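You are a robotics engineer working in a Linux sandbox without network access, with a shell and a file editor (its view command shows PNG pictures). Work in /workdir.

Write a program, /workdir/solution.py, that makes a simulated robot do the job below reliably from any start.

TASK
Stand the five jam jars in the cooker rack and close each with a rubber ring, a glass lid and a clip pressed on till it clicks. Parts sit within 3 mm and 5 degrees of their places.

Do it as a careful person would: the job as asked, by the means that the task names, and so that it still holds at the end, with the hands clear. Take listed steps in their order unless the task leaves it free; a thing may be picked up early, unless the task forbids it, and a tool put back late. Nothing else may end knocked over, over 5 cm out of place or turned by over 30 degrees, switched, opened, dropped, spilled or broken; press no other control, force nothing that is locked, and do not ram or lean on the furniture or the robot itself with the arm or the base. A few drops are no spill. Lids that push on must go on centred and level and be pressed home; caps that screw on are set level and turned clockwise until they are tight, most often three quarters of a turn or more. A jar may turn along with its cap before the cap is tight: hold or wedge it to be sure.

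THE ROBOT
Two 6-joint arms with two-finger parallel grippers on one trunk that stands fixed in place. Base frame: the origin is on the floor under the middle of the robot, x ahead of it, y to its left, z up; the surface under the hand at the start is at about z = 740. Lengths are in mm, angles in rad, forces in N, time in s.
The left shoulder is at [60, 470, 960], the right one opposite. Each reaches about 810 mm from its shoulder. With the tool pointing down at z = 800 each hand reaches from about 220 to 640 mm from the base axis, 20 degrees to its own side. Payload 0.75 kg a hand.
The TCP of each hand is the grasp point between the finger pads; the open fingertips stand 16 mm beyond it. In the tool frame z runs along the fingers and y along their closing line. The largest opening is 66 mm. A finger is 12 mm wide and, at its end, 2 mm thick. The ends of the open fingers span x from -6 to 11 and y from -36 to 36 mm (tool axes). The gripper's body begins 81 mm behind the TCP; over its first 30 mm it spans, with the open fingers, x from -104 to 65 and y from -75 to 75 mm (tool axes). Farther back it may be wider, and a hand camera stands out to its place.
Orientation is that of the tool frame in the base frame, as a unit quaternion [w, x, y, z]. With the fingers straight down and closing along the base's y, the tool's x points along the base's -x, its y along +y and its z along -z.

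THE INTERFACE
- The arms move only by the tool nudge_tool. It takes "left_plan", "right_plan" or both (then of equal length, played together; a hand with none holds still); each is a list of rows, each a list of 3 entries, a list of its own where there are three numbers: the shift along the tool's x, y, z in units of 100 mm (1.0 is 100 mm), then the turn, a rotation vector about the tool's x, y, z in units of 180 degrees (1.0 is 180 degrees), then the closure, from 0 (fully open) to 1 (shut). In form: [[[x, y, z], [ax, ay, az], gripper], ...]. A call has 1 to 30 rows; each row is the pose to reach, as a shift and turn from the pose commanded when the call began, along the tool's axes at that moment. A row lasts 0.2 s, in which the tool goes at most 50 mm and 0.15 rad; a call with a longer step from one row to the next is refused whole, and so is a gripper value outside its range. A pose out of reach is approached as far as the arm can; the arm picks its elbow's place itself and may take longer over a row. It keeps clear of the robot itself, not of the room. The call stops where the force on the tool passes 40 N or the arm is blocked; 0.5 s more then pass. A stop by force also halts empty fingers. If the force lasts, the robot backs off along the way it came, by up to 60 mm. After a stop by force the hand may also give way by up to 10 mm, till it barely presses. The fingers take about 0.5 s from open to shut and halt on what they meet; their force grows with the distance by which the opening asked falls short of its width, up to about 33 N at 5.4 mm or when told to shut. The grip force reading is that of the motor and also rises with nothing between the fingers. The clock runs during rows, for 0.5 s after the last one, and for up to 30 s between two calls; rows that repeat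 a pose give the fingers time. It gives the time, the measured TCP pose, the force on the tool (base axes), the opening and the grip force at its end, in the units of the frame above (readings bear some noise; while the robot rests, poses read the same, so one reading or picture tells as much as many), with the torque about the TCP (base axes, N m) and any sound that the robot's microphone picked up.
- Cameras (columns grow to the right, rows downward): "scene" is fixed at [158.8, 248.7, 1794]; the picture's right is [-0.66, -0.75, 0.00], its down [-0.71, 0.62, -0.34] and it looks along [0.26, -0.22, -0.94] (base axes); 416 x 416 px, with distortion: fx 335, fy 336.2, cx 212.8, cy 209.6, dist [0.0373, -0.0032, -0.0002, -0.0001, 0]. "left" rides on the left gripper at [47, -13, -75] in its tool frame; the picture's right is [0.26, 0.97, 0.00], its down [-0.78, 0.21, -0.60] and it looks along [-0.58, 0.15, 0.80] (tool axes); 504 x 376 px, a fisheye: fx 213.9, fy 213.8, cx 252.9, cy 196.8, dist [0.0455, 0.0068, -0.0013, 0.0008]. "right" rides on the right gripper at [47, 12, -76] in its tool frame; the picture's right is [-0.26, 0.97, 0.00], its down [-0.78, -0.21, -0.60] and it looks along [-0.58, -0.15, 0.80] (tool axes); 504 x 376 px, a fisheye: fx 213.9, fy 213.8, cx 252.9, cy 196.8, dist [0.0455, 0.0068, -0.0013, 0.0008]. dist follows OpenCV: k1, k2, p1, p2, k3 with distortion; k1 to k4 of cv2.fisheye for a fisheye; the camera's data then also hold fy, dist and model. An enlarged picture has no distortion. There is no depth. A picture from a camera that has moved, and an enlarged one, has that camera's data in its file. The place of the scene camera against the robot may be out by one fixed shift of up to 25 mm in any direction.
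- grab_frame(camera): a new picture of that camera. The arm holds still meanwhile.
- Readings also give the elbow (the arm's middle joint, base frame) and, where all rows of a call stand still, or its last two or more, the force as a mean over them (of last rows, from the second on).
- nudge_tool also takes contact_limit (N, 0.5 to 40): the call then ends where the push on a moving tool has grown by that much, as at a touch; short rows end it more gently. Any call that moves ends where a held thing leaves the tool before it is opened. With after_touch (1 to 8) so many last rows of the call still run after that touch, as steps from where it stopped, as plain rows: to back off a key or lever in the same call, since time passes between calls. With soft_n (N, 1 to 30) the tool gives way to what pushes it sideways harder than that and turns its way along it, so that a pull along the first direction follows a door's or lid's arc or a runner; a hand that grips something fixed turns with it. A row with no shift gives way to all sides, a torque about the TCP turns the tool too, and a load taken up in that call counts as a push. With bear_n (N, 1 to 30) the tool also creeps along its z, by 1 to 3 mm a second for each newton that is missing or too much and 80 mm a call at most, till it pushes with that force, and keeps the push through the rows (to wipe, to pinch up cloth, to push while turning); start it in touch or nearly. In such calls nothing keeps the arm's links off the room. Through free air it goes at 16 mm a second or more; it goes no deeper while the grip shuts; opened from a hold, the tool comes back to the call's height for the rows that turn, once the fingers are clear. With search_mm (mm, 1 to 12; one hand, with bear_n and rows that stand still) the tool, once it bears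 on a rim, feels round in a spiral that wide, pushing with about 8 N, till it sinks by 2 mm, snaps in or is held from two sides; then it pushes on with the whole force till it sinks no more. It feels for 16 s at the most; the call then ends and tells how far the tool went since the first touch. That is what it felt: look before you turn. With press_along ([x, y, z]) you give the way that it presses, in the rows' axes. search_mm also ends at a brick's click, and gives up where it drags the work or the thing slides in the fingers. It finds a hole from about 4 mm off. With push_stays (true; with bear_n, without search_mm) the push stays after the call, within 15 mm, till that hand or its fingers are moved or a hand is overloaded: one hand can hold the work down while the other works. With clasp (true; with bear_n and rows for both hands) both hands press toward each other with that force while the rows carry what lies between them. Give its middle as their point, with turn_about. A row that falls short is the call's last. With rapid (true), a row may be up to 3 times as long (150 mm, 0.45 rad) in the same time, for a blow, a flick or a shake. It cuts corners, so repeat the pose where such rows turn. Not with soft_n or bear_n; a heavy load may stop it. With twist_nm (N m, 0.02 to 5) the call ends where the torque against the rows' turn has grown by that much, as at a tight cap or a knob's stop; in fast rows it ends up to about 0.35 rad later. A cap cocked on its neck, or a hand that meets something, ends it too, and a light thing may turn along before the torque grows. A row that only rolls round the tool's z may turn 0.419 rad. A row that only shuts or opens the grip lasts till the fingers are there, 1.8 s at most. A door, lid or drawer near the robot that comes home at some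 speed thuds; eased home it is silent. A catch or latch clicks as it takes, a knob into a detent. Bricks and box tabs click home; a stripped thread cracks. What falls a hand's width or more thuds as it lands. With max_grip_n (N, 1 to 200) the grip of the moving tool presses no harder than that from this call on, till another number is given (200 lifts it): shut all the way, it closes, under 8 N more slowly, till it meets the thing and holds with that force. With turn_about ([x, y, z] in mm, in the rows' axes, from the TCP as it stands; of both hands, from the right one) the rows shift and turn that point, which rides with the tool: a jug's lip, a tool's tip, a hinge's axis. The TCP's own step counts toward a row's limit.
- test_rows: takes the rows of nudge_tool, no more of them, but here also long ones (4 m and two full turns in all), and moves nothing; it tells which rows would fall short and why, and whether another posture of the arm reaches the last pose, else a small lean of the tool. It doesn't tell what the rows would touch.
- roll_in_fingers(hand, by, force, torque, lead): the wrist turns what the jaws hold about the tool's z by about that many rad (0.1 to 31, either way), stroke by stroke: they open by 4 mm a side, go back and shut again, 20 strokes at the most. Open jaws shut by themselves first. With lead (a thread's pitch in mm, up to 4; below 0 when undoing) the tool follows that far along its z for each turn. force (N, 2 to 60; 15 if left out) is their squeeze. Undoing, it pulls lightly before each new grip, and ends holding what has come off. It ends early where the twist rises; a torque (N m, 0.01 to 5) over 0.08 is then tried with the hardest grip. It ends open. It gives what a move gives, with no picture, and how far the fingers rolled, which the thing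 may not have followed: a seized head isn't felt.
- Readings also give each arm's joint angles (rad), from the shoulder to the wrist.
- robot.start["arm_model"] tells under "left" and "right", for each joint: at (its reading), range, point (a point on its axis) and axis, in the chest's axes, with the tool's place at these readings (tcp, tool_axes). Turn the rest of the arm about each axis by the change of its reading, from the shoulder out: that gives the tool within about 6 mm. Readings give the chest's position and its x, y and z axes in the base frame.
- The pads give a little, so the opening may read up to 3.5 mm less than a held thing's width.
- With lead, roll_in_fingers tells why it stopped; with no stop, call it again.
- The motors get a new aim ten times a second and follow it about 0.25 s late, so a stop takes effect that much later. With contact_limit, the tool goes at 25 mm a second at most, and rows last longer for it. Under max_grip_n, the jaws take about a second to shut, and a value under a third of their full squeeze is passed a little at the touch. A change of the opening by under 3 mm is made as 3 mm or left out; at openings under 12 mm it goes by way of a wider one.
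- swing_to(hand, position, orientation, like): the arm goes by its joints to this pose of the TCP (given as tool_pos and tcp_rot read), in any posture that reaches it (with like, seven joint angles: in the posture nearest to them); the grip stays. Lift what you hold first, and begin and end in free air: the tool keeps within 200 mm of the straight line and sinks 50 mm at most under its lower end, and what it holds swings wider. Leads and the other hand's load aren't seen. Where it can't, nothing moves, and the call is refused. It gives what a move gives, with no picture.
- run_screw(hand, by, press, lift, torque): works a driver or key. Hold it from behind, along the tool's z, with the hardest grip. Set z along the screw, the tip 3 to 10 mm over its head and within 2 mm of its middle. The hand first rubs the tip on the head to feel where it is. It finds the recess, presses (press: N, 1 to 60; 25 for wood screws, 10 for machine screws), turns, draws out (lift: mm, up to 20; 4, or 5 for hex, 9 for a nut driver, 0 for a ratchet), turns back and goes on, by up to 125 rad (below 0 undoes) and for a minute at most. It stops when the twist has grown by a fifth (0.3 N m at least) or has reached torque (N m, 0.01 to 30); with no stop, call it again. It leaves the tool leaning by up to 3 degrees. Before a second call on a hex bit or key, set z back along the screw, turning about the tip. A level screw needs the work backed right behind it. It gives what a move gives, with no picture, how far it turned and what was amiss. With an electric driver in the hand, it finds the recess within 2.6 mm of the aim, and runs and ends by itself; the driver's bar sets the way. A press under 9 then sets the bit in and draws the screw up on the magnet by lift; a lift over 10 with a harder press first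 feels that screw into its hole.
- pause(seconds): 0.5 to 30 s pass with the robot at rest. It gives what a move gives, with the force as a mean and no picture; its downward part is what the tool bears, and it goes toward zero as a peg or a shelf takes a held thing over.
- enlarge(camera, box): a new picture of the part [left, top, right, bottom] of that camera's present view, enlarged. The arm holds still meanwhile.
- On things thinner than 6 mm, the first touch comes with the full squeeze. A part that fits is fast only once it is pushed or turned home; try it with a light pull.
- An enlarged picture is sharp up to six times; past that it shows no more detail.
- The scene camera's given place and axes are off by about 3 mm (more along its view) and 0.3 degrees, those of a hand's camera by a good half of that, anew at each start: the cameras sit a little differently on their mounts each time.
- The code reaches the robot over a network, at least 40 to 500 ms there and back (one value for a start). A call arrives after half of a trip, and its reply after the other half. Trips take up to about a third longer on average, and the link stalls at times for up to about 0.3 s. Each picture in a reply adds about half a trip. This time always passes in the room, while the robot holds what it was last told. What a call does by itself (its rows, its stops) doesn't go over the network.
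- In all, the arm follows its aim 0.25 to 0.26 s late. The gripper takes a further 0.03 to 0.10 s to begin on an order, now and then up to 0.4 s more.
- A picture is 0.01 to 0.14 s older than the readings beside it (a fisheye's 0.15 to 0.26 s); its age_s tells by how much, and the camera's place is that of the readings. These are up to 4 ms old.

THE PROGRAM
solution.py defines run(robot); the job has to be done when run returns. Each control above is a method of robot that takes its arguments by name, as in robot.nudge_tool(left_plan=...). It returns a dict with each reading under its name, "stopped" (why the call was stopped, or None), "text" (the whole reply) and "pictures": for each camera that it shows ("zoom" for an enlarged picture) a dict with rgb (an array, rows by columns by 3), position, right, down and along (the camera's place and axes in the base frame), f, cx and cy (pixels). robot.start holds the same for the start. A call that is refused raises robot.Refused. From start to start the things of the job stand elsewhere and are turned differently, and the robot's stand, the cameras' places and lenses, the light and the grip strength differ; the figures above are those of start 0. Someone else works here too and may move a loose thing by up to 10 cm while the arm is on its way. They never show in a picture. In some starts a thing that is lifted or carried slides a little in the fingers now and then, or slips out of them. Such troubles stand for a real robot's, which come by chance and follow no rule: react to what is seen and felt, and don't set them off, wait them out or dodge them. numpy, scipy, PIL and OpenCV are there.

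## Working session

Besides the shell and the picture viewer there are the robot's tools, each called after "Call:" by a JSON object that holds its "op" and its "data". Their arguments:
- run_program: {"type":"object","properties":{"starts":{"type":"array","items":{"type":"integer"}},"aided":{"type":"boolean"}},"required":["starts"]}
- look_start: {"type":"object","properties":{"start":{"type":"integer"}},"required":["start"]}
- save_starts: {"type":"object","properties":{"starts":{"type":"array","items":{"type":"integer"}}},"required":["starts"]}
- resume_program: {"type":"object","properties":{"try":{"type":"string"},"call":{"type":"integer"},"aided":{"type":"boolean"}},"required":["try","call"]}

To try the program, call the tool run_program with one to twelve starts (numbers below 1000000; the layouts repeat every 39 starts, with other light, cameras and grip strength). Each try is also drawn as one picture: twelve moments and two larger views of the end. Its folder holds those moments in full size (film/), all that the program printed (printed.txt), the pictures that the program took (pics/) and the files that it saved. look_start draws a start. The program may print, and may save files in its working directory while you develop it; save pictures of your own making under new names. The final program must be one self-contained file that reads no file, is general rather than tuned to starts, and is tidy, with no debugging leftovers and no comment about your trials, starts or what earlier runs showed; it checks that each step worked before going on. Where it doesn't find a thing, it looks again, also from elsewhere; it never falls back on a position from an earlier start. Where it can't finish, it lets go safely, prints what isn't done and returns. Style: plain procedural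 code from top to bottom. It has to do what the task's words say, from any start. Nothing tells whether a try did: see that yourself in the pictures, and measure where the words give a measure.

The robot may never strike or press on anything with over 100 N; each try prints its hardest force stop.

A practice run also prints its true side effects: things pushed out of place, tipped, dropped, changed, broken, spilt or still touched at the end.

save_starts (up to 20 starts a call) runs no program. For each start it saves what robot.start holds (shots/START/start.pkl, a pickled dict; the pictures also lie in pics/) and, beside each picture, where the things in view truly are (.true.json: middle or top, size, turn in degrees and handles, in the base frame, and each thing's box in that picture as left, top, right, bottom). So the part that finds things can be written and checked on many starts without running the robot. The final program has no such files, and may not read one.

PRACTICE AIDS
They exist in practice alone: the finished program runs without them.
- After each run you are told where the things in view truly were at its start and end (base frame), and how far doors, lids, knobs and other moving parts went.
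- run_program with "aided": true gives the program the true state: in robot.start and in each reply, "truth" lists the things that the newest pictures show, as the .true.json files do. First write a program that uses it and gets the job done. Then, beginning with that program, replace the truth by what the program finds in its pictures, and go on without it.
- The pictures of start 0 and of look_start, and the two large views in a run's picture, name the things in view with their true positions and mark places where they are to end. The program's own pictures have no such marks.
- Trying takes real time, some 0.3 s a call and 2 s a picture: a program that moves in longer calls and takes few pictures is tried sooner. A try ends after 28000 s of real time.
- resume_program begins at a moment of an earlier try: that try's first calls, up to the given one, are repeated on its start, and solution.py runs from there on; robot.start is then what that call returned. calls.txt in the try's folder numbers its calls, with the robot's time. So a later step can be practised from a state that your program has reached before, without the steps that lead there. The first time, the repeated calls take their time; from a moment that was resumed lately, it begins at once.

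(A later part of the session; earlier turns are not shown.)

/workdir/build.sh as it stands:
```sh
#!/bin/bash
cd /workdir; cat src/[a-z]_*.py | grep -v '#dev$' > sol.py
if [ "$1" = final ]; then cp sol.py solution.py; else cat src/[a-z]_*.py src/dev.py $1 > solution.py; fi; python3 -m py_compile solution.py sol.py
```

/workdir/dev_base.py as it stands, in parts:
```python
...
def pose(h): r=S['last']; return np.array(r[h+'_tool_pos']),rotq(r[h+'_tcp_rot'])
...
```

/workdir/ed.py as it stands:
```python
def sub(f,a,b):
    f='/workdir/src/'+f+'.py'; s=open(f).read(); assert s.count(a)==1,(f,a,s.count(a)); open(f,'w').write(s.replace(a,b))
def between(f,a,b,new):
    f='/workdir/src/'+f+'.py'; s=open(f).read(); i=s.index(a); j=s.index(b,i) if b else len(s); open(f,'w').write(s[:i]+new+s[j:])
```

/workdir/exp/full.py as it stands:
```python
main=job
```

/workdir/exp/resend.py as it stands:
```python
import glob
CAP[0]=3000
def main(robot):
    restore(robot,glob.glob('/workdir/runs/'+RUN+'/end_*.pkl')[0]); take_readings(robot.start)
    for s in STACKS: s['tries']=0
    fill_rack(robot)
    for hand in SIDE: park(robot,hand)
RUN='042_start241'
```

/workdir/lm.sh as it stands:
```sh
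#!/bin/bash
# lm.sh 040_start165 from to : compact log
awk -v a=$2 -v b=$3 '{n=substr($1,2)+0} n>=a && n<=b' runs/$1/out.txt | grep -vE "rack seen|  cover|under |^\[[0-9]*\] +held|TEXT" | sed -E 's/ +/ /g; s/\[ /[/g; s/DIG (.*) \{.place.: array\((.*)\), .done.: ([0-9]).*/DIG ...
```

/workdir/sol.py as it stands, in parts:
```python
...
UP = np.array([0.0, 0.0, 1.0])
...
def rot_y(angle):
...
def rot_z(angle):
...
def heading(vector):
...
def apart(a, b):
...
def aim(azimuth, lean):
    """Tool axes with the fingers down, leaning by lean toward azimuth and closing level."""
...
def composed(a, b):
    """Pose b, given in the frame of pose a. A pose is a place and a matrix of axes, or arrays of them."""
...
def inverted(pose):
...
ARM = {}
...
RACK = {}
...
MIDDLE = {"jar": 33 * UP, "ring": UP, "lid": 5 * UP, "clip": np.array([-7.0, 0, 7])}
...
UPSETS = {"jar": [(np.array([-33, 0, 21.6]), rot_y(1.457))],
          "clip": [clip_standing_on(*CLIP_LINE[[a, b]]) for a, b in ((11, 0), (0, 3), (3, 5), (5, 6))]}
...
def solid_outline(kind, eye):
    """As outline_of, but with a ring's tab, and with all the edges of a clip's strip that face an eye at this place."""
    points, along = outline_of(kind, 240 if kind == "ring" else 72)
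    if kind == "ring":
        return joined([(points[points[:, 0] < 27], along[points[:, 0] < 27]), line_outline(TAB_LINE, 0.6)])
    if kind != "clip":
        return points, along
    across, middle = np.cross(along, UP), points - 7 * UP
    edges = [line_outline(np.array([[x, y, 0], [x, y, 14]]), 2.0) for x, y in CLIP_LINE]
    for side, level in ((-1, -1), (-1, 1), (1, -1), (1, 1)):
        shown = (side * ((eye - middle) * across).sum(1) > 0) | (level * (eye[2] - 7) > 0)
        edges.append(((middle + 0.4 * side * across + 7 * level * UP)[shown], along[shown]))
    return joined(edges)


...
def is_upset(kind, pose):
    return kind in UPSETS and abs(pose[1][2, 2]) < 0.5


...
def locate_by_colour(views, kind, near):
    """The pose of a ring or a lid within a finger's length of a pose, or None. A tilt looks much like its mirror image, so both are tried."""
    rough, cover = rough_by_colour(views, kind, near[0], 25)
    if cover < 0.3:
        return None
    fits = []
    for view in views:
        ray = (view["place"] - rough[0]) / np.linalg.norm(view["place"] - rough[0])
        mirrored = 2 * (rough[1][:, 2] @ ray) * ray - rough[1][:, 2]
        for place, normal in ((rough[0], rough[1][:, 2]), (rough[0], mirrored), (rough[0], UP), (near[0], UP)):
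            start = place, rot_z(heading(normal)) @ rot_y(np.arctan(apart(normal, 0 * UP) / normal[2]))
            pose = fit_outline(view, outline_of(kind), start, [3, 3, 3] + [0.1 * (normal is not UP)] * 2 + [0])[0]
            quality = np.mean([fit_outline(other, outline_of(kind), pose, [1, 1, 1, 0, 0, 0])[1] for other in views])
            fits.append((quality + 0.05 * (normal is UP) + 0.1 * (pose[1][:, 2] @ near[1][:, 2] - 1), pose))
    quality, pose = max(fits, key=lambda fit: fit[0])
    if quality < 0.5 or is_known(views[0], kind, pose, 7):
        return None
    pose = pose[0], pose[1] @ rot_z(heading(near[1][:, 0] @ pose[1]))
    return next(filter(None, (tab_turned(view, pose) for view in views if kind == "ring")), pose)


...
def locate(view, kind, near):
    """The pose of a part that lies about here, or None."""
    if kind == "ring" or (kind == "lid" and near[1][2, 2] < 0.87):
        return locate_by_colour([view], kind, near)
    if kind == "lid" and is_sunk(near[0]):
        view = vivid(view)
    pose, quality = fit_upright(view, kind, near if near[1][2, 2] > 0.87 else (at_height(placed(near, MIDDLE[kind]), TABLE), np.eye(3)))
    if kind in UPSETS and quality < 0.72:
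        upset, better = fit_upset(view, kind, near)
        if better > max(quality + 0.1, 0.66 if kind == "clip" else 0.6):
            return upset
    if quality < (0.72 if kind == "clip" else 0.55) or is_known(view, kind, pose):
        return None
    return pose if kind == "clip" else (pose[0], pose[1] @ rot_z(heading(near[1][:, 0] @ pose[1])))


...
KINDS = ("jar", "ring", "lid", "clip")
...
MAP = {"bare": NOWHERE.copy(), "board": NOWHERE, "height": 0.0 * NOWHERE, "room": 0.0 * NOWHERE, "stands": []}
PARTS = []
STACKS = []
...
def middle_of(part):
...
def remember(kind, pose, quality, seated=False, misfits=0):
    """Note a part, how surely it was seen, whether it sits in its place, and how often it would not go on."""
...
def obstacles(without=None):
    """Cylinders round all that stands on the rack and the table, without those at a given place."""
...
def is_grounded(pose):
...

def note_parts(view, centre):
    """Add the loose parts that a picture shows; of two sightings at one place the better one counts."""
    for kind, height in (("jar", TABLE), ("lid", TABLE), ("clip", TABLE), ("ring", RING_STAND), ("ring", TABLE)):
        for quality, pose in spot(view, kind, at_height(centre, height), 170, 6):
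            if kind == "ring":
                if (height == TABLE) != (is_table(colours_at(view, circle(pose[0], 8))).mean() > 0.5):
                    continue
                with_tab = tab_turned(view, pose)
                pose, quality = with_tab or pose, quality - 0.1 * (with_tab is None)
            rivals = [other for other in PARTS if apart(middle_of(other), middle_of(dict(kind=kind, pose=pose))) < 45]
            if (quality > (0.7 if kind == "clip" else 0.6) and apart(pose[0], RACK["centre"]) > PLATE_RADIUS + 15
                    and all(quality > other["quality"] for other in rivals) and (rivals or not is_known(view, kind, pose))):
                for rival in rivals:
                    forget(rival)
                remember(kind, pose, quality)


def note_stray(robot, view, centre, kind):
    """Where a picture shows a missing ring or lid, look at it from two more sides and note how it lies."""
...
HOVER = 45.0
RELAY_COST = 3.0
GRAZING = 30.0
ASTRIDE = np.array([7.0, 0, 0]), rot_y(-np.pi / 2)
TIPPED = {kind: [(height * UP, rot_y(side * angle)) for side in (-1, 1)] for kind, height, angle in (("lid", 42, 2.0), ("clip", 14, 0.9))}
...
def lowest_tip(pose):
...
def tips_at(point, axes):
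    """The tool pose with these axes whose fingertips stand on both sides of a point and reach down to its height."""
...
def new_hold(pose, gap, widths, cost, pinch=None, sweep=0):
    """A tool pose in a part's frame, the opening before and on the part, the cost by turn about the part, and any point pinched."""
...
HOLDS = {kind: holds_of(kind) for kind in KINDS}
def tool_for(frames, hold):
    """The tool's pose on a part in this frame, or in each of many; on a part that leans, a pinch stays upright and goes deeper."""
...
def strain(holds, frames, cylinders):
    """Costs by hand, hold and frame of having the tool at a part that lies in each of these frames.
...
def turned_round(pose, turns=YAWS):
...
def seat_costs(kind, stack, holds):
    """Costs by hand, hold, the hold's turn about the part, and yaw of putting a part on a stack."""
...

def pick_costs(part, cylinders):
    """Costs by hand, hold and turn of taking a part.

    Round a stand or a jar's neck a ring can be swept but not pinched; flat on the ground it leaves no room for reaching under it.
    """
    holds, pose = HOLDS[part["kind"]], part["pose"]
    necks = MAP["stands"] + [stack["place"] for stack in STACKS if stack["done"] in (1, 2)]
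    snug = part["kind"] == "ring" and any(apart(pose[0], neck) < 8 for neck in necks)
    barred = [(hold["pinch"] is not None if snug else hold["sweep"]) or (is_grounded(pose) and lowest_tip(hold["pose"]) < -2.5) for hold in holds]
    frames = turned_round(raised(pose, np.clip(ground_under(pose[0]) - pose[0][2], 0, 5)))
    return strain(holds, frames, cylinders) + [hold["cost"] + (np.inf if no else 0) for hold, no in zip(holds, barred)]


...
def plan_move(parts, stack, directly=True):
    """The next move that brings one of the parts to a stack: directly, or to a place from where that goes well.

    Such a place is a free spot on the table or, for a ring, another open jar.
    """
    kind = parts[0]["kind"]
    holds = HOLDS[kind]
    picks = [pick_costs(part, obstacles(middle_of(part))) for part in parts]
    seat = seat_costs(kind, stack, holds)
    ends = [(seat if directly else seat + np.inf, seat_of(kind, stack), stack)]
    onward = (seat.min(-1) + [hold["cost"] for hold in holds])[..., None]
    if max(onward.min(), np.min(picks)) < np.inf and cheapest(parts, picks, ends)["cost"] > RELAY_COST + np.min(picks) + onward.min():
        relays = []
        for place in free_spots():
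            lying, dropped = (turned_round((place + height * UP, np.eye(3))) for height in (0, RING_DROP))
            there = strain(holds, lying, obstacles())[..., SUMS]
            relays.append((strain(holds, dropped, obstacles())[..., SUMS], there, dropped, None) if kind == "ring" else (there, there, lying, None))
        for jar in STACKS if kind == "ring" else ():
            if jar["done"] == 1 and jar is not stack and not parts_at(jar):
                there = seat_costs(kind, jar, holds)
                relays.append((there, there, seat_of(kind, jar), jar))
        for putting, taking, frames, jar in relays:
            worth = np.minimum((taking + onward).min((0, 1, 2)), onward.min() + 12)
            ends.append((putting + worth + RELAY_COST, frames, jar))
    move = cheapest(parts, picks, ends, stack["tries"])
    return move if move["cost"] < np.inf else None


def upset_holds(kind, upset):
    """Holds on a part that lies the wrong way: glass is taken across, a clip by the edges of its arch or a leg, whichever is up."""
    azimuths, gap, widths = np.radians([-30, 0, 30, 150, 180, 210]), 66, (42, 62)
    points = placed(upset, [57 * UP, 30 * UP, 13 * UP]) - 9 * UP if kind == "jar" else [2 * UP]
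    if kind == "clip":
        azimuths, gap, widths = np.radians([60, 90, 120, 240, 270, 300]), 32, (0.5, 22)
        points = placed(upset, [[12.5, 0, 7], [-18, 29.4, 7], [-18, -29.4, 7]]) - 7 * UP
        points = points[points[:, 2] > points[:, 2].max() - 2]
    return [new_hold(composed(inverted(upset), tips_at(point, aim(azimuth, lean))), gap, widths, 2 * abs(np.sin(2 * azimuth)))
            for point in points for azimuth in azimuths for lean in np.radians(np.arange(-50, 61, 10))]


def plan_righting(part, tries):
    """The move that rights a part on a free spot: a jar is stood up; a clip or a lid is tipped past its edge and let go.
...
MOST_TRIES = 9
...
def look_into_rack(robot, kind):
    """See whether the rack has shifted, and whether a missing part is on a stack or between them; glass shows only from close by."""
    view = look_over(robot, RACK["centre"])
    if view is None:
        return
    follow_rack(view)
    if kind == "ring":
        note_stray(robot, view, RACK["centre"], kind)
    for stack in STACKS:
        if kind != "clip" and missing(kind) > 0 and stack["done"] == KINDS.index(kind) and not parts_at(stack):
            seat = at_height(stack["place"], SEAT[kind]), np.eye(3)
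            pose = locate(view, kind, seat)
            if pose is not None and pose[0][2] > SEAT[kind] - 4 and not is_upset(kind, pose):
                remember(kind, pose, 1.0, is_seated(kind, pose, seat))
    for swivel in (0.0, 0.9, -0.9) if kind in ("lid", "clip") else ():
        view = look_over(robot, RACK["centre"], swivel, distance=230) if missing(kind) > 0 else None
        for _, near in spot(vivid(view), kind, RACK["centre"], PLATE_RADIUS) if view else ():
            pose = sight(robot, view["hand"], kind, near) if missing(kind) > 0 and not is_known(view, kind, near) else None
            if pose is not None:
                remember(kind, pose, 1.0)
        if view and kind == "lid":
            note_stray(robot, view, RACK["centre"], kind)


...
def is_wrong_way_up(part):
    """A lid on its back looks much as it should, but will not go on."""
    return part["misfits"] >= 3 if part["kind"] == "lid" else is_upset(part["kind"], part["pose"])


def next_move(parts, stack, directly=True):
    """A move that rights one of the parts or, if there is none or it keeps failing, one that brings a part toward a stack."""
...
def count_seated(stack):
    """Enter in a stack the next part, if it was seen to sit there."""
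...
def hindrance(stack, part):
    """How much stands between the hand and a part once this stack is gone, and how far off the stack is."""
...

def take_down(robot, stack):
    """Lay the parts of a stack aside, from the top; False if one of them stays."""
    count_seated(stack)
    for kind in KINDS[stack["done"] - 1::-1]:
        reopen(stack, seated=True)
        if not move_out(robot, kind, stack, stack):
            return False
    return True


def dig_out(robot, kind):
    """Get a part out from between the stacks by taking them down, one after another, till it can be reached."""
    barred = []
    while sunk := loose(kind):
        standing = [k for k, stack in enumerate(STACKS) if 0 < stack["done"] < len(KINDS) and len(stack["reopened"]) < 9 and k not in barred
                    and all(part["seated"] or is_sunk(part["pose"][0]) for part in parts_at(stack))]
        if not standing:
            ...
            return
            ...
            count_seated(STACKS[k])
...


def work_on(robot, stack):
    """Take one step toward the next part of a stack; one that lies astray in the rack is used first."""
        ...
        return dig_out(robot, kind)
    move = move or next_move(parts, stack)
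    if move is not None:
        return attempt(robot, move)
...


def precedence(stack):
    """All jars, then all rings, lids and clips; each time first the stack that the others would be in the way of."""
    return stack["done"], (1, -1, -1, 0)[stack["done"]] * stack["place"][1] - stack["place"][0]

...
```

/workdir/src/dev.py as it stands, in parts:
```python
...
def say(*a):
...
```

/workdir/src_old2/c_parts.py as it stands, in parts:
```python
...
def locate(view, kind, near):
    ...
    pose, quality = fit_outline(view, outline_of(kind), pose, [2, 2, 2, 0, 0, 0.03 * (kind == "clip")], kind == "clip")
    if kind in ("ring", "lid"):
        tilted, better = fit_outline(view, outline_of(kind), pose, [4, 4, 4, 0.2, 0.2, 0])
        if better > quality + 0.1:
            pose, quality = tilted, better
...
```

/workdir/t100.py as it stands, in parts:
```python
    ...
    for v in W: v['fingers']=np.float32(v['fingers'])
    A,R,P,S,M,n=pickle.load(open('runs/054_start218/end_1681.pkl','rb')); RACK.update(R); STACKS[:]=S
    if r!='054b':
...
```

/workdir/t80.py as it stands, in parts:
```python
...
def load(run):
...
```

View /workdir/v/a.png

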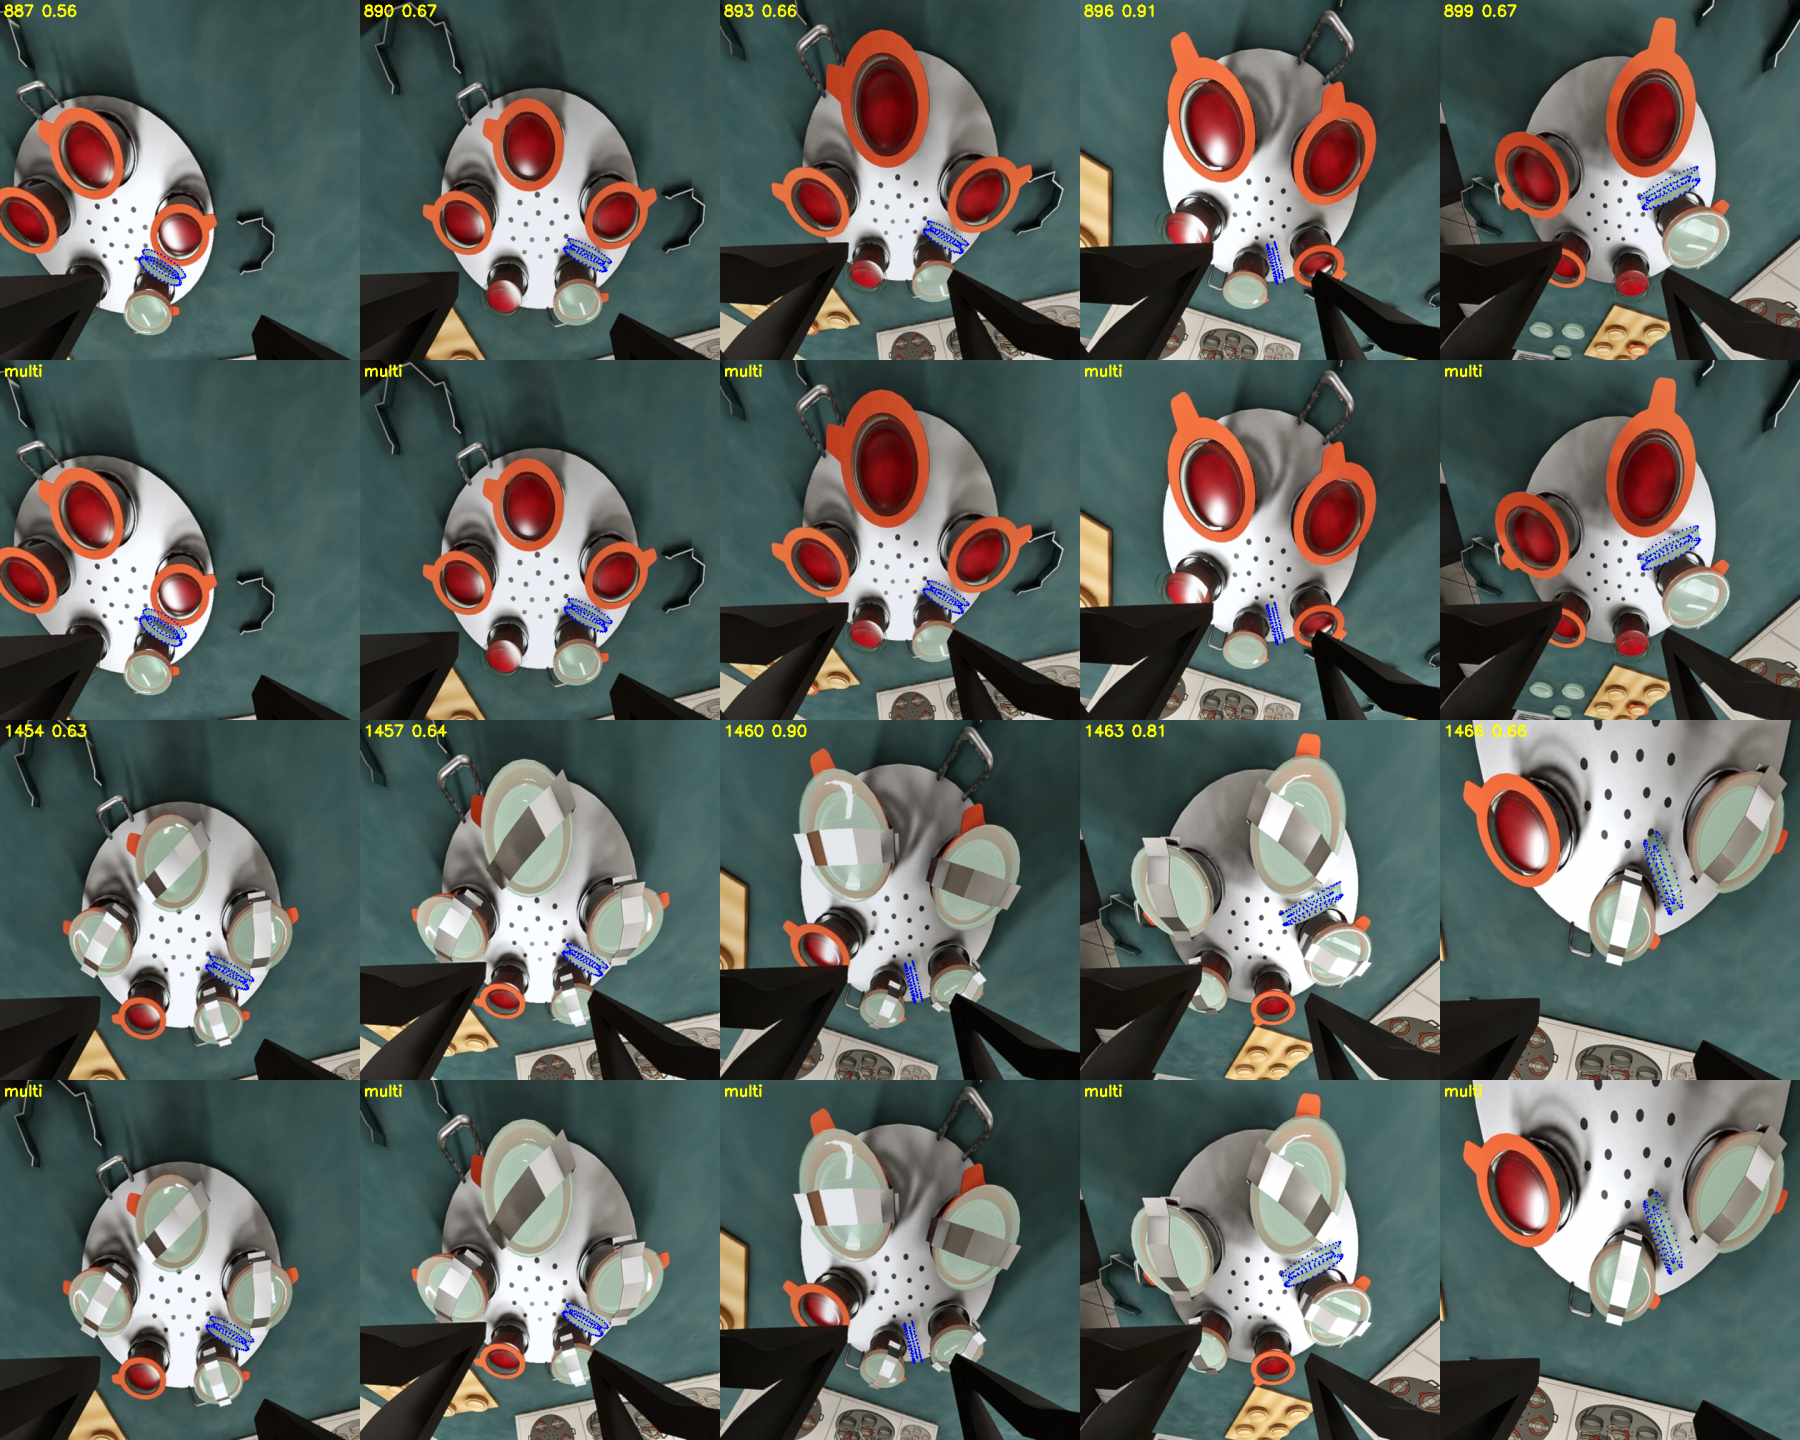

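```bash
cd /workdir && cat > t101.py <<'E'
import pickle,numpy as np,time
import sol
from sol import *
np.set_printoptions(precision=1,suppress=True,linewidth=200)
A,R,P,S,M,n=pickle.load(open('runs/054_start218/end_1681.pkl','rb')); RACK.update(R); STACKS[:]=S; ARM.update(A); PARTS[:]=P; MAP.update(M)
for s in STACKS: s['done']=3 if s['place'][0]>550 else 2
print([(s['place'],s['done']) for s in STACKS],[(p['kind'],p['pose'][0]) for p in PARTS])
nrm=np.array([.69,-.72,.1]); pose=(np.array([517.4,196.8,775.6]),rot_z(heading(nrm))@rot_y(np.arccos(.1)))
remember('lid',pose,1.5); part=PARTS[-1]
def report(cyl):
    print('normal',pick_costs(part,cyl).min(2))
    holds=[new_hold(tips_at(2*UP,aim(0.0,np.radians(l))),66,(52,58),0) for l in (50,60,70,80,90,100,110,120)]
    print('steep',strain(holds,turned_round(pose),cyl).min(2))
    holds=[new_hold((5*UP-aim(0.0,np.radians(l))@[3.85,0,10],aim(0.0,np.radians(l))),66,(52,58),0) for l in (50,60,70,80,90,100,110,120)]
    print('steep2',strain(holds,turned_round(pose),cyl).min(2))
report(obstacles(middle_of(part)))
for s in STACKS:
    if apart(s['place'],pose[0])<60:
        d=s['done']; s['done']=0; print('without',s['place']); report(obstacles(middle_of(part))); s['done']=d
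print([round(hindrance(s,part),1) for s in STACKS])
t=time.time(); m=plan_righting(part,0); print(m and (m['cost'],m['hand'],m['end']),time.time()-t)
E
OMP_NUM_THREADS=1 timeout 500 python3 t101.py
```

```text
[(array([484.2, 225.4, 748. ]), 2), (array([407.7, 172.8, 748. ]), 2), (array([434.3,  90.7, 748. ]), 2), (array([521.6,  83.7, 748. ]), 2), (array([554.9, 166.3, 748. ]), 3)] [('clip', array([310.8, 110.2, 740. ]))]
normal [[inf inf inf inf inf]
 [inf inf inf inf inf]]
steep [[inf inf inf 2.6 0.9 0.7 1.5 3.6]
 [inf inf inf inf inf inf inf inf]]
steep2 [[ inf  inf 42.3  2.9  1.2  0.7  1.7  5.9]
 [ inf  inf  inf  inf  inf  inf  inf  inf]]
without [484.2 225.4 748. ]
normal [[inf inf inf inf inf]
 [inf inf inf inf inf]]
steep [[inf inf inf 2.6 0.9 0.5 0.4 0.7]
 [inf inf inf inf inf inf inf inf]]
steep2 [[ inf  inf 42.3  2.9  1.2  0.5  0.6  0.9]
 [ inf  inf  inf  inf  inf  inf  inf  inf]]
without [554.9 166.3 748. ]
normal [[inf inf inf inf inf]
 [inf inf inf inf inf]]
steep [[ inf  inf 38.6  0.5  0.3  0.6  1.5  3.6]
 [ inf  inf  inf  inf  inf  inf  inf  inf]]
steep2 [[inf inf 4.5 0.4 0.3 0.7 1.7 5.9]
 [inf inf inf inf inf inf inf inf]]
[np.float64(32.4), np.float64(35.8), np.float64(36.7), np.float64(35.5), np.float64(32.2)]
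None 5.030022621154785
```

```bash
cd /workdir && cat > e95.py <<'E'
from ed import *
sub('c_parts','''        for place, normal in ((rough[0], rough[1][:, 2]), (rough[0], mirrored), (rough[0], UP), (near[0], UP)):
''','''        level = [(rough[0], UP), (near[0], UP)] if kind == "ring" or rough[1][2, 2] > 0.7 else []
        for place, normal in [(rough[0], rough[1][:, 2]), (rough[0], mirrored)] + level:
''')
sub('c_parts','''(kind == "lid" and near[1][2, 2] < 0.87):''','''(kind == "lid" and -0.2 < near[1][2, 2] < 0.87):''')
sub('c_parts','''    return kind in UPSETS and abs(pose[1][2, 2]) < 0.5
''','''    return kind != "ring" and abs(pose[1][2, 2]) < 0.5
''')
sub('f_job','''        if view and kind == "lid":
            note_stray(robot, view, RACK["centre"], kind)
''','')
sub('f_job','''    if kind == "ring":
        note_stray(robot, view, RACK["centre"], kind)
''','''    if kind in ("ring", "lid"):
        note_stray(robot, view, RACK["centre"], kind)
''')
sub('d_world','''            note_parts(view, centre)
            if wanted:
''','''            note_parts(view, centre)
            if "lid" in wanted:
                note_stray(robot, view, centre, "lid")
            if wanted:
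''')
sub('f_job','''    return part["misfits"] >= 3 if part["kind"] == "lid" else is_upset(part["kind"], part["pose"])
''','''    return is_upset(part["kind"], part["pose"]) or (part["kind"] == "lid" and part["misfits"] >= 3)
''')
sub('e_plan','''    return [new_hold(composed(inverted(upset), tips_at(point, aim(azimuth, lean))), gap, widths, 2 * abs(np.sin(2 * azimuth)))
            for point in points for azimuth in azimuths for lean in np.radians(np.arange(-50, 61, 10))]
''','''    holds = [new_hold(composed(inverted(upset), tips_at(point, aim(azimuth, lean))), gap, widths, 2 * abs(np.sin(2 * azimuth)))
             for point in points for azimuth in azimuths for lean in np.radians(np.arange(-50, 61, 10))]
    edgeways = [aim(azimuth, lean) for azimuth in (0, np.pi) for lean in np.radians(np.arange(70, 121, 10)) if kind == "lid"]
    return holds + [new_hold((MIDDLE[kind] - axes @ [3.85, 0, 8], axes), gap, widths, 0) for axes in edgeways]
''')
sub('f_job','''def take_down(robot, stack):
    """Lay the parts of a stack aside, from the top; False if one of them stays."""
    count_seated(stack)
    for kind in KINDS[stack["done"] - 1::-1]:
''','''def take_down(robot, stack, leaving=0):
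    """Lay the parts of a stack aside, from the top, but for so many; False if one of them stays."""
    count_seated(stack)
    for kind in KINDS[leaving:stack["done"]][::-1]:
''')
sub('f_job','''def work_on(robot, stack):''','''def jar_in_between(stack, rings):
    """The stack whose jar has to be opened, if any: no hold on a ring that lies flat reaches the farthest stacks, so it goes by way of a jar."""
    others = [other for other in STACKS if other is not stack and 0 < other["done"] < len(KINDS) and len(other["reopened"]) < 9]
    nearest = min(others, key=lambda other: (other["done"], other["place"][0]), default=None)
    if nearest is None or nearest["done"] == 1 or not all(is_grounded(ring["pose"]) for ring in rings):
        return None
    holds = [hold for hold in HOLDS["ring"] if hold["pinch"] is None and suits_the_ground(hold)]
    return nearest if seat_costs("ring", stack, holds).min() > DETOUR else None


def work_on(robot, stack):''')
sub('f_job','''    move = move or next_move(parts, stack)
''','''    if kind == "ring" and parts and not strays and (between := jar_in_between(stack, parts)):
        say("OPEN", between["place"])  #dev
        return take_down(robot, between, leaving=1)
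    move = move or next_move(parts, stack)
''')
sub('e_plan','''def pick_costs(part, cylinders):
    """Costs by hand, hold and turn of taking a part.

    Round a stand or a jar's neck a ring can be swept but not pinched; flat on the ground it leaves no room for reaching under it.
    """
''','''def suits_the_ground(hold):
    """A part that lies flat leaves no room for reaching under it."""
    return lowest_tip(hold["pose"]) > -2.5


def pick_costs(part, cylinders):
    """Costs by hand, hold and turn of taking a part. Round a stand or a jar's neck a ring can be swept but not pinched."""
''')
sub('e_plan','''(is_grounded(pose) and lowest_tip(hold["pose"]) < -2.5) for''','''(is_grounded(pose) and not suits_the_ground(hold)) for''')
sub('e_plan','''onward.min() + 12)''','''onward.min() + DETOUR)''')
sub('e_plan','''RELAY_COST = 3.0
''','''RELAY_COST = 3.0
DETOUR = 12.0
''')
E
python3 e95.py && ./build.sh exp/full.py && grep -n "is_upset" src/*.py && cat > t102.py <<'E'
import pickle,numpy as np,time,glob
import sol
from sol import *
np.set_printoptions(precision=1,suppress=True,linewidth=200)
A,R,P,S,M,n=pickle.load(open('runs/054_start218/end_1681.pkl','rb')); RACK.update(R); STACKS[:]=S; ARM.update(A); PARTS[:]=P; MAP.update(M)
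for s in STACKS: s['done']=3 if s['place'][0]>550 else 2
nrm=np.array([.69,-.72,.1]); pose=(np.array([517.4,196.8,775.6]),rot_z(heading(nrm))@rot_y(np.arccos(.1)))
remember('lid',pose,1.5); part=PARTS[-1]
t=time.time(); m=next_move([part],STACKS[0]); print(m and (m['cost'],m['hand'],m['end'],tool_for(turned_round(pose,m['turn']),m['hold']),tool_for(turned_round(m['end'],m['turn']),m['hold'])),time.time()-t)
# which stacks need a jar in between, over the layouts
for f in sorted(glob.glob('runs/04[256]_*/end_*.pkl')+glob.glob('runs/05[24]_*/end_*.pkl')):
    A,R,P,S,M,n=pickle.load(open(f,'rb')); RACK.update(R); STACKS[:]=S; ARM.update(A); PARTS[:]=[]; MAP.update(M); MAP.setdefault('stands',[])
    holds=[hold for hold in HOLDS["ring"] if hold["pinch"] is None and suits_the_ground(hold)]
    for s in STACKS: s['done']=2
    print(f[5:17],[(int(s['place'][0]),int(s['place'][1]),round(float(seat_costs('ring',s,holds).min()),1)) for s in STACKS if s['place'][0]>470])
E
OMP_NUM_THREADS=1 timeout 500 python3 t102.py
```

```text
src/c_parts.py:74:def is_upset(kind, pose):
src/c_parts.py:117:    lying = kind == "jar" and is_upset(kind, pose)
src/c_parts.py:287:    fits = [(pose, (quality + 0.05) * is_upset(kind, near))]
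src/f_job.py:300:            if pose is not None and pose[0][2] > SEAT[kind] - 4 and not is_upset(kind, pose):
src/f_job.py:332:    return is_upset(part["kind"], part["pose"]) or (part["kind"] == "lid" and part["misfits"] >= 3)
(np.float64(0.6428060826445915), 'left', (array([350., 380., 782.]), array([[-0.4,  0.3,  0.9],
       [ 0.1,  1. , -0.2],
       [-0.9,  0. , -0.4]])), (array([521.9, 192.1, 784.8]), array([[-0.7,  0.7,  0.2],
       [ 0.7,  0.7, -0.2],
       [-0.3, -0. , -1. ]])), (array([359.9, 377.3, 786.7]), array([[-0.9,  0.3, -0.2],
       [ 0.3,  1. ,  0.1],
       [ 0.3, -0. , -1. ]]))) 5.200189828872681
042_start234 [(555, -29, 0.8), (515, 46, 0.3), (492, -95, 0.1)]
042_start235 [(502, -134, 0.0), (576, -83, 0.4), (553, 0, inf)]
042_start236 [(582, 39, inf), (533, 115, 0.1), (523, -27, 0.2)]
042_start237 [(609, 87, inf), (578, 169, 0.2), (489, 166, 0.0), (538, 32, inf)]
042_start238 [(492, -47, 0.1)]
042_start239 [(562, -51, 0.2), (516, 24, 0.7), (503, -119, 0.1)]
042_start240 [(535, 23, 0.6), (478, 92, 0.1), (488, -50, 0.1)]
042_start241 [(573, 66, 0.2), (519, 135, 0.1), (517, -7, 0.2)]
042_start242 [(631, -30, inf), (591, 47, 1.0), (500, 35, 0.1), (491, -56, 0.1), (572, -91, 0.2)]
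042_start243 [(534, 134, 0.1), (472, 203, 0.1), (485, 61, 0.1)]
045_start276 [(610, 88, inf), (580, 169, 0.2), (493, 169, 0.0), (542, 30, inf)]
045_start278 [(575, -35, 1.4), (522, 33, 0.7), (524, -109, 0.1)]
045_start281 [(635, -32, inf), (594, 46, 0.9), (506, 30, 0.2), (495, -56, 0.1), (576, -94, 0.2)]
045_start284 [(614, 12, inf), (552, 77, 0.2), (471, 43, 0.2), (481, -46, 0.1), (568, -63, 0.5)]
045_start285 [(619, 4, inf), (574, 80, 0.2), (488, 60, 0.1), (481, -26, 0.2), (562, -59, 0.5)]
045_start286 [(566, -15, inf), (521, 59, 0.2), (506, -82, 0.1)]
045_start288 [(557, -31, 0.6), (516, 49, 0.1), (496, -91, 0.1)]
045_start289 [(550, -61, 0.1), (543, 26, inf)]
045_start290 [(525, -73, 0.1), (473, -1, 0.1), (473, -142, 0.1)]
045_start291 [(565, 10, inf), (504, 76, 0.1), (523, -69, 0.1)]
046_start20/ [(536, 85, 0.1), (481, 152, 0.1), (488, 9, 0.2)]
046_start21/ [(576, 114, 0.1), (540, 197, 0.1), (511, 57, 0.1)]
046_start22/ [(489, 50, 0.0), (508, -90, 0.2), (549, -12, 0.3)]
046_start23/ [(490, 223, 0.0), (529, 82, 0.1), (559, 167, 0.1)]
046_start24/ [(483, -57, 0.1), (553, -3, inf), (523, 80, 0.2)]
046_start25/ [(608, -4, inf), (560, 70, 0.1), (473, 48, 0.0), (550, -75, 0.1)]
046_start26/ [(550, 5, 0.7), (500, 76, 0.1), (498, -69, 0.1)]
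046_start27/ [(496, 52, 0.2), (546, -80, 0.2), (568, 4, inf)]
046_start28/ [(521, -19, 0.2), (491, 64, 0.1)]
052_start101 [(488, 221, 0.0), (527, 82, 0.1), (556, 167, 0.1)]
052_start140 [(486, 216, 0.0), (526, 78, 0.1), (557, 161, 0.1)]
052_start179 [(490, 217, 0.0), (528, 79, 0.1), (559, 162, 0.1)]
052_start42/ [(611, 86, inf), (582, 171, 0.2), (491, 164, 0.0), (540, 31, inf)]
052_start45/ [(528, 26, 0.5), (474, 94, 0.1), (483, -48, 0.1)]
052_start47/ [(634, -30, inf), (592, 49, 0.9), (502, 34, 0.1), (490, -55, 0.1), (573, -92, 0.2)]
052_start48/ [(534, 134, 0.1), (477, 202, 0.1), (484, 62, 0.1)]
052_start51/ [(616, 7, inf), (569, 84, 0.2), (481, 62, 0.1), (478, -26, 0.2), (556, -57, 0.4)]
054_start218 [(484, 225, 0.0), (521, 83, 0.1), (554, 166, 0.1)]
054_start40/ [(509, -138, 0.0), (582, -89, 0.4), (558, -4, inf)]
054_start43/ [(486, -50, 0.1)]
054_start44/ [(558, -57, 0.2), (512, 18, 0.6), (502, -125, 0.1)]
054_start46/ [(572, 67, 0.2), (519, 140, 0.1), (516, -4, 0.2)]
054_start49/ [(565, 22, inf), (510, 90, 0.2), (519, -54, 0.2)]
054_start50/ [(609, 7, inf), (552, 74, 0.3), (470, 41, 0.2), (474, -47, 0.1), (562, -65, 0.4)]
054_start52/ [(568, -16, inf), (522, 61, 0.1), (511, -83, 0.1)]
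054_start81/ [(604, 85, inf), (578, 168, 0.2), (487, 163, 0.0), (536, 28, inf)]
054_start87/ [(538, 131, 0.1), (483, 201, 0.1), (491, 59, 0.1)]
```

```bash
cd /workdir && cat > e96.py <<'E'
from ed import *
between('f_job','def jar_in_between(','def work_on(','''def jar_to_open(stack, rings):
    """The stack to be taken down to its jar, if rings that lie flat can get to this one by no open jar."""
    if not (all(is_grounded(ring["pose"]) for ring in rings) and is_remote(stack)):
        return None
    others = [other for other in STACKS if 0 < other["done"] < len(KINDS) and len(other["reopened"]) < MOST_TRIES and not is_remote(other)]
    nearest = min(others, key=lambda other: (other["done"], other["place"][0]), default=None)
    return nearest if nearest and nearest["done"] > 1 else None


''')
sub('f_job','''(between := jar_in_between(stack, parts)):
        say("OPEN", between["place"])  #dev
        return take_down(robot, between, leaving=1)''','''(other := jar_to_open(stack, parts)):
        say("OPEN", other["place"])  #dev
        return take_down(robot, other, leaving=1)''')
sub('f_job','''len(stack["reopened"]) < 9 and''','''len(stack["reopened"]) < MOST_TRIES and''')
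sub('f_job','''    return stack["done"], (1, -1, -1, 0)''','''    return stack["done"], stack["done"] == 1 and not is_remote(stack), (1, -1, -1, 0)''')
sub('e_plan','''def pick_costs(part, cylinders):''','''def is_remote(stack):
    """Whether no hold on a ring that lies flat reaches this stack, so that such a ring must come by way of another jar."""
    return seat_costs("ring", stack, [hold for hold in HOLDS["ring"] if hold["pinch"] is None and suits_the_ground(hold)]).min() > DETOUR


def pick_costs(part, cylinders):''')
E
python3 e96.py && ./build.sh exp/full.py && cat t45.py && OMP_NUM_THREADS=1 timeout 280 python3 t45.py 0 054_start52 054_start81 2>&1 | tail -30
```

```text
# planner only: whole job with perfect execution, with the rack shifted and turned
import sys,time
from sol import *
from t14 import state
np.set_printoptions(precision=0,suppress=True,linewidth=200)
for d in sys.argv[2:]:
    state('runs/'+d); rng=np.random.default_rng(int(sys.argv[1])); t=time.time()
    if int(sys.argv[1]):
        RACK['centre']=RACK['centre']+np.r_[rng.uniform(-10,25),rng.uniform(-25,25),0]; RACK['yaw']+=rng.uniform(-.35,.35)
        for s,p in zip(STACKS,on_rack(SOCKETS)): s['place']=p
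    out=[]
    def do(m):
        forget(m['part']); end=m['end'] if m['kind']=='clip' or m['kind']=='ring' else (m['end'][0],np.eye(3)); out.append(f"{m['kind'][0]}{'' if m['stack'] else '~'}{m['cost']:.0f}"); return end
    for part in PARTS[:]:
        m=plan_move([part],STACKS[0],directly=False) if in_the_racks_lee(part) else None
        if m: remember(m['kind'],do(m),2)
    while un:=[s for s in STACKS if s['done']<4 and s['tries']<9]:
        s=min(un,key=precedence); kind=KINDS[s['done']]; here=[p for p in parts_at(s) if p['kind']==kind]
        if here:
            forget(here[0]); s.update(done=s['done']+1,tries=0)
            if kind=='ring': s['tab']=heading(here[0]['pose'][1][:,0])
            continue
        s['tries']+=1; m=plan_move([p for p in PARTS if p['kind']==kind],s)
        if m is None: out.append('NOMOVE'); s['tries']=9
        else: remember(kind,do(m),2)
    print(d,RACK['centre'][:2],[s['done'] for s in STACKS],' '.join(out),round(time.time()-t),flush=True)
054_start52 [491. -10.] [4, 4, 4, 4, 4] j2 j1 j0 j0 j0 r2 r2 r1 r1 r1 l0 l1 l0 l0 l0 c3 c2 c~5 c1 c~5 c1 c~5 c1 18
054_start81 [533. 107.] [4, 4, 4, 4, 4] j1 j1 j0 j0 j3 r6 r2 r2 r5 r1 r5 r0 r1 l0 l2 l3 l2 l1 c2 c1 c3 c2 c~9 c1 17
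```

```bash
cd /workdir && sed -i "s/^RUN=.*/RUN='054_start218'/" exp/resend.py && ./build.sh exp/resend.py && tail -2 runs/054_start218/calls.txt
```

```text
1680 2387.0 s swing_to
1681 2387.8 s nudge_tool
```

Call:
{"op": "resume_program", "data": {"try": "054_start218", "call": 1681}}

```text
start 218: the program ran to its end; ended at 4318 s after 1321 calls; force stops 1, the hardest at 40 N; side effects: none; picture: runs/055_start218/film.png
truly, at the start (base frame, mm): cooker rack middle [486.0, 139.0, 761.0], turned 0.0 degrees; jam jar middle [369.0, 453.0, 773.0], turned 76.0 degrees; rubber ring middle [648.0, -71.0, 761.0], turned -74.0 degrees; glass lid middle [462.0, -23.0, 745.0], turned -89.0 degrees; jam jar middle [379.0, 344.0, 773.0], turned -37.0 degrees; rubber ring middle [642.0, -153.0, 761.0], turned -129.0 degrees; glass lid middle [474.0, -156.0, 745.0], turned -88.0 degrees; jam jar middle [622.0, 344.0, 773.0], turned 19.0 degrees; rubber ring middle [635.0, -241.0, 761.0], turned -89.0 degrees; glass lid middle [457.0, -277.0, 745.0], turned -61.0 degrees; jam jar middle [622.0, 452.0, 773.0], turned 112.0 degrees; rubber ring middle [567.0, -109.0, 761.0], turned -54.0 degrees; glass lid middle [376.0, -83.0, 745.0], turned -93.0 degrees; jam jar middle [492.0, 564.0, 773.0], turned 147.0 degrees; rubber ring middle [560.0, -191.0, 761.0], turned -109.0 degrees; glass lid middle [397.0, -181.0, 745.0], turned -97.0 degrees
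truly, at the end (base frame, mm): cooker rack middle [487.0, 139.0, 761.0], turned 1.0 degrees; jam jar middle [415.0, 162.0, 781.0], turned -129.0 degrees; rubber ring middle [412.0, 158.0, 809.0], turned -43.0 degrees; glass lid middle [526.0, 186.0, 776.0], turned -128.0 degrees; jam jar middle [488.0, 216.0, 781.0], turned -114.0 degrees; rubber ring middle [534.0, 73.0, 809.0], turned 19.0 degrees; glass lid middle [488.0, 217.0, 816.0], turned 52.0 degrees; jam jar middle [559.0, 161.0, 781.0], turned -28.0 degrees; rubber ring middle [441.0, 76.0, 809.0], turned 138.0 degrees; glass lid middle [415.0, 162.0, 816.0], turned -121.0 degrees; jam jar middle [533.0, 77.0, 781.0], turned 104.0 degrees; rubber ring middle [487.0, 220.0, 809.0], turned -166.0 degrees; glass lid middle [559.0, 161.0, 816.0], turned -93.0 degrees; jam jar middle [444.0, 79.0, 781.0], turned 96.0 degrees; rubber ring middle [560.0, 165.0, 809.0], turned 170.0 degrees; glass lid middle [444.0, 79.0, 816.0], turned -171.0 degrees
EXC
```

```bash
cd /workdir && ./lm.sh 055_start218 0 1950 140 | head -70; OMP_NUM_THREADS=1 timeout 300 python3 show2.py 5 360 55_218/1681:1745
```

```text
[1681] NO MOVE lid []
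[1684] stray 0.78 [518.4 197.2 773.5]
[1690] sight lid 0.63 [-1.7 -1.6 4.4] deg [61.1 56.3 -0.3]
[1693] stray 0.0 None
[1693] MOVE lid left 90 66 2.33 [516.7 195.7 777.9] -> [350. 460. 782.] relay
[1697] sight lid 0.42 [24.1 -13.1 -28.4] deg [43.1 41.9 -0.2]
[1701] stray 0.73 [518.4 193.5 783.1]
[1707] sight lid 0.73 [-0.7 2.1 -8.7] deg [61.4 56.8 -0.5]
[1710] stray 0.0 None
[1710] MOVE lid left 90 66 1.76 [517.7 195.6 774.3] -> [350. 460. 782.] relay
[1714] sight lid 0.44 [15.2 -8.9 -12.6] deg [48.7 37.5 -2.2]
[1718] stray 0.72 [518.9 192.9 781.6]
[1724] sight lid 0.73 [-1.9 2.8 -5.2] deg [61.6 56.7 -0.1]
[1727] stray 0.0 None
[1727] MOVE lid left 90 66 1.96 [517.1 195.7 776.4] -> [350. 460. 782.] relay
[1731] sight lid 0.45 [17.8 -8.1 -13.8] deg [49.5 35.9 -2.7]
[1735] stray 0.72 [518.6 193.5 783.1]
[1741] sight lid 0.73 [-1.3 3.1 -6.6] deg [61.3 57. -0.5]
[1744] stray 0.0 None
[1744] MOVE lid left 80 66 3.35 [517.2 196.6 776.6] -> [350. 380. 782.] relay
[1748] sight lid 0.46 [20.7 -18.9 -12.6] deg [40.9 43.2 -1.8]
[1752] stray 0.56 [517.6 196.4 776.1]
[1758] sight lid 0.73 [-0.6 -0.7 0.3] deg [61.1 56.2 -0.4]
[1761] stray 0.0 None
[1761] MOVE lid left 90 66 1.15 [517. 195.6 776.4] -> [350. 460. 782.] relay
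[1765] sight lid 0.41 [18.8 -8.6 -18.5] deg [50.6 37.8 -2.8]
[1769] stray 0.72 [519.1 192.7 781. ]
[1775] sight lid 0.73 [-1.8 3.1 -6.5] deg [61.4 57.1 -0.8]
[1778] stray 0.0 None
[1778] MOVE lid left 90 66 1.24 [517.4 195.8 774.5] -> [350. 460. 782.] relay
[1782] sight lid 0.37 [18.4 -9.9 -17.7] deg [45. 42.7 0. ]
[1786] stray 0.74 [518.5 193.5 783. ]
[1792] sight lid 0.73 [-0.9 3. -6.8] deg [61.5 56.7 -0.3]
[1795] stray 0.0 None
[1795] MOVE lid left 90 66 1.05 [517.5 196.5 776.2] -> [350. 460. 782.] relay
[1799] sight lid 0.43 [13. -7.8 -8.8] deg [49.4 36.5 -2.4]
[1803] stray 0.74 [518.5 193.3 782.4]
[1809] sight lid 0.74 [-1.1 3. -6.5] deg [61.5 56.8 -0.2]
[1812] stray 0.0 None
[1812] DIG lid [517.4 196.3 775.8] stack [521.6, 83.7, 748. ] done 2
[1812] MOVE ring left 32 32 11.14 [521.6 83.7 808. ] -> [330. 0. 746.] relay
[1816] sight ring 1.02 [0.7 0.6 1.2] deg [0. 0. 0.]
[1823] grip ring 12.6 miss [-1.1 -1.8 -2.2] F [4.3 -2.8 3.9] 12.09
[1839] sight ring 1.02 [-0.6 1.1 -5.9] deg [0. 0. 0.]
[1839] MOVE jar left 20 66 4.2 [521.6 83.7 748. ] -> [610. 320. 740.] relay
[1846] sight jar 0.86 [0.3 0.3 -0.1] deg [-0. -0. -112.6]
[1852] grip jar 54.8 miss [0.5 0.4 -1.2] F [-0.1 -0.3 3.4] 54.8
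[1866] sight jar 0.8 [2.2 0.6 0.5] deg [0. 0. 0.]
[1870] stray 0.72 [518.9 193.3 781.9]
[1876] sight lid 0.75 [-1.4 3.4 -5. ] deg [61.3 56.8 -0.2]
[1879] stray 0.0 None
[1879] MOVE lid left 90 66 0.98 [517.5 196.6 777. ] -> [350. 460. 782.] relay
[1883] sight lid 0.45 [15.5 -10.6 -16.8] deg [47.9 38.8 -1.9]
[1887] stray 0.56 [518.3 195.9 773.7]
[1893] sight lid 0.75 [-1.2 -0.2 1.2] deg [61.1 56.6 -0.5]
[1896] stray 0.0 None
[1896] MOVE lid left 90 66 1.17 [517.1 195.6 774.9] -> [350. 460. 782.] relay
[1900] sight lid 0.39 [21. -10.5 -22.2] deg [46.5 41.1 -1. ]
[1904] stray 0.71 [518.1 193.4 784. ]
[1910] sight lid 0.75 [-0.9 3.2 -7.6] deg [61.5 56.8 -0.2]
[1913] stray 0.0 None
[1913] MOVE lid left 90 66 1.03 [517.1 196.6 776.3] -> [350. 460. 782.] relay
[1917] sight lid 0.41 [21.4 -13.4 -25.3] deg [43.7 42.5 -0.1]
[1921] stray 0.74 [518.7 193.7 782.6]
[1927] sight lid 0.75 [-1.8 2.1 -5.6] deg [61.6 56.4 0. ]
[1930] stray 0.0 None
[1930] MOVE lid left 80 66 1.16 [517. 195.7 776.9] -> [410. 400. 782.] relay
[1934] sight lid 0.44 [17.2 -18.9 -15. ] deg [36. 38.3 -0.5]
[1938] stray 0.54 [517.1 196.2 776.8]
[1944] sight lid 0.75 [0.3 -0.6 -3. ] deg [61. 56.6 -0.6]
```

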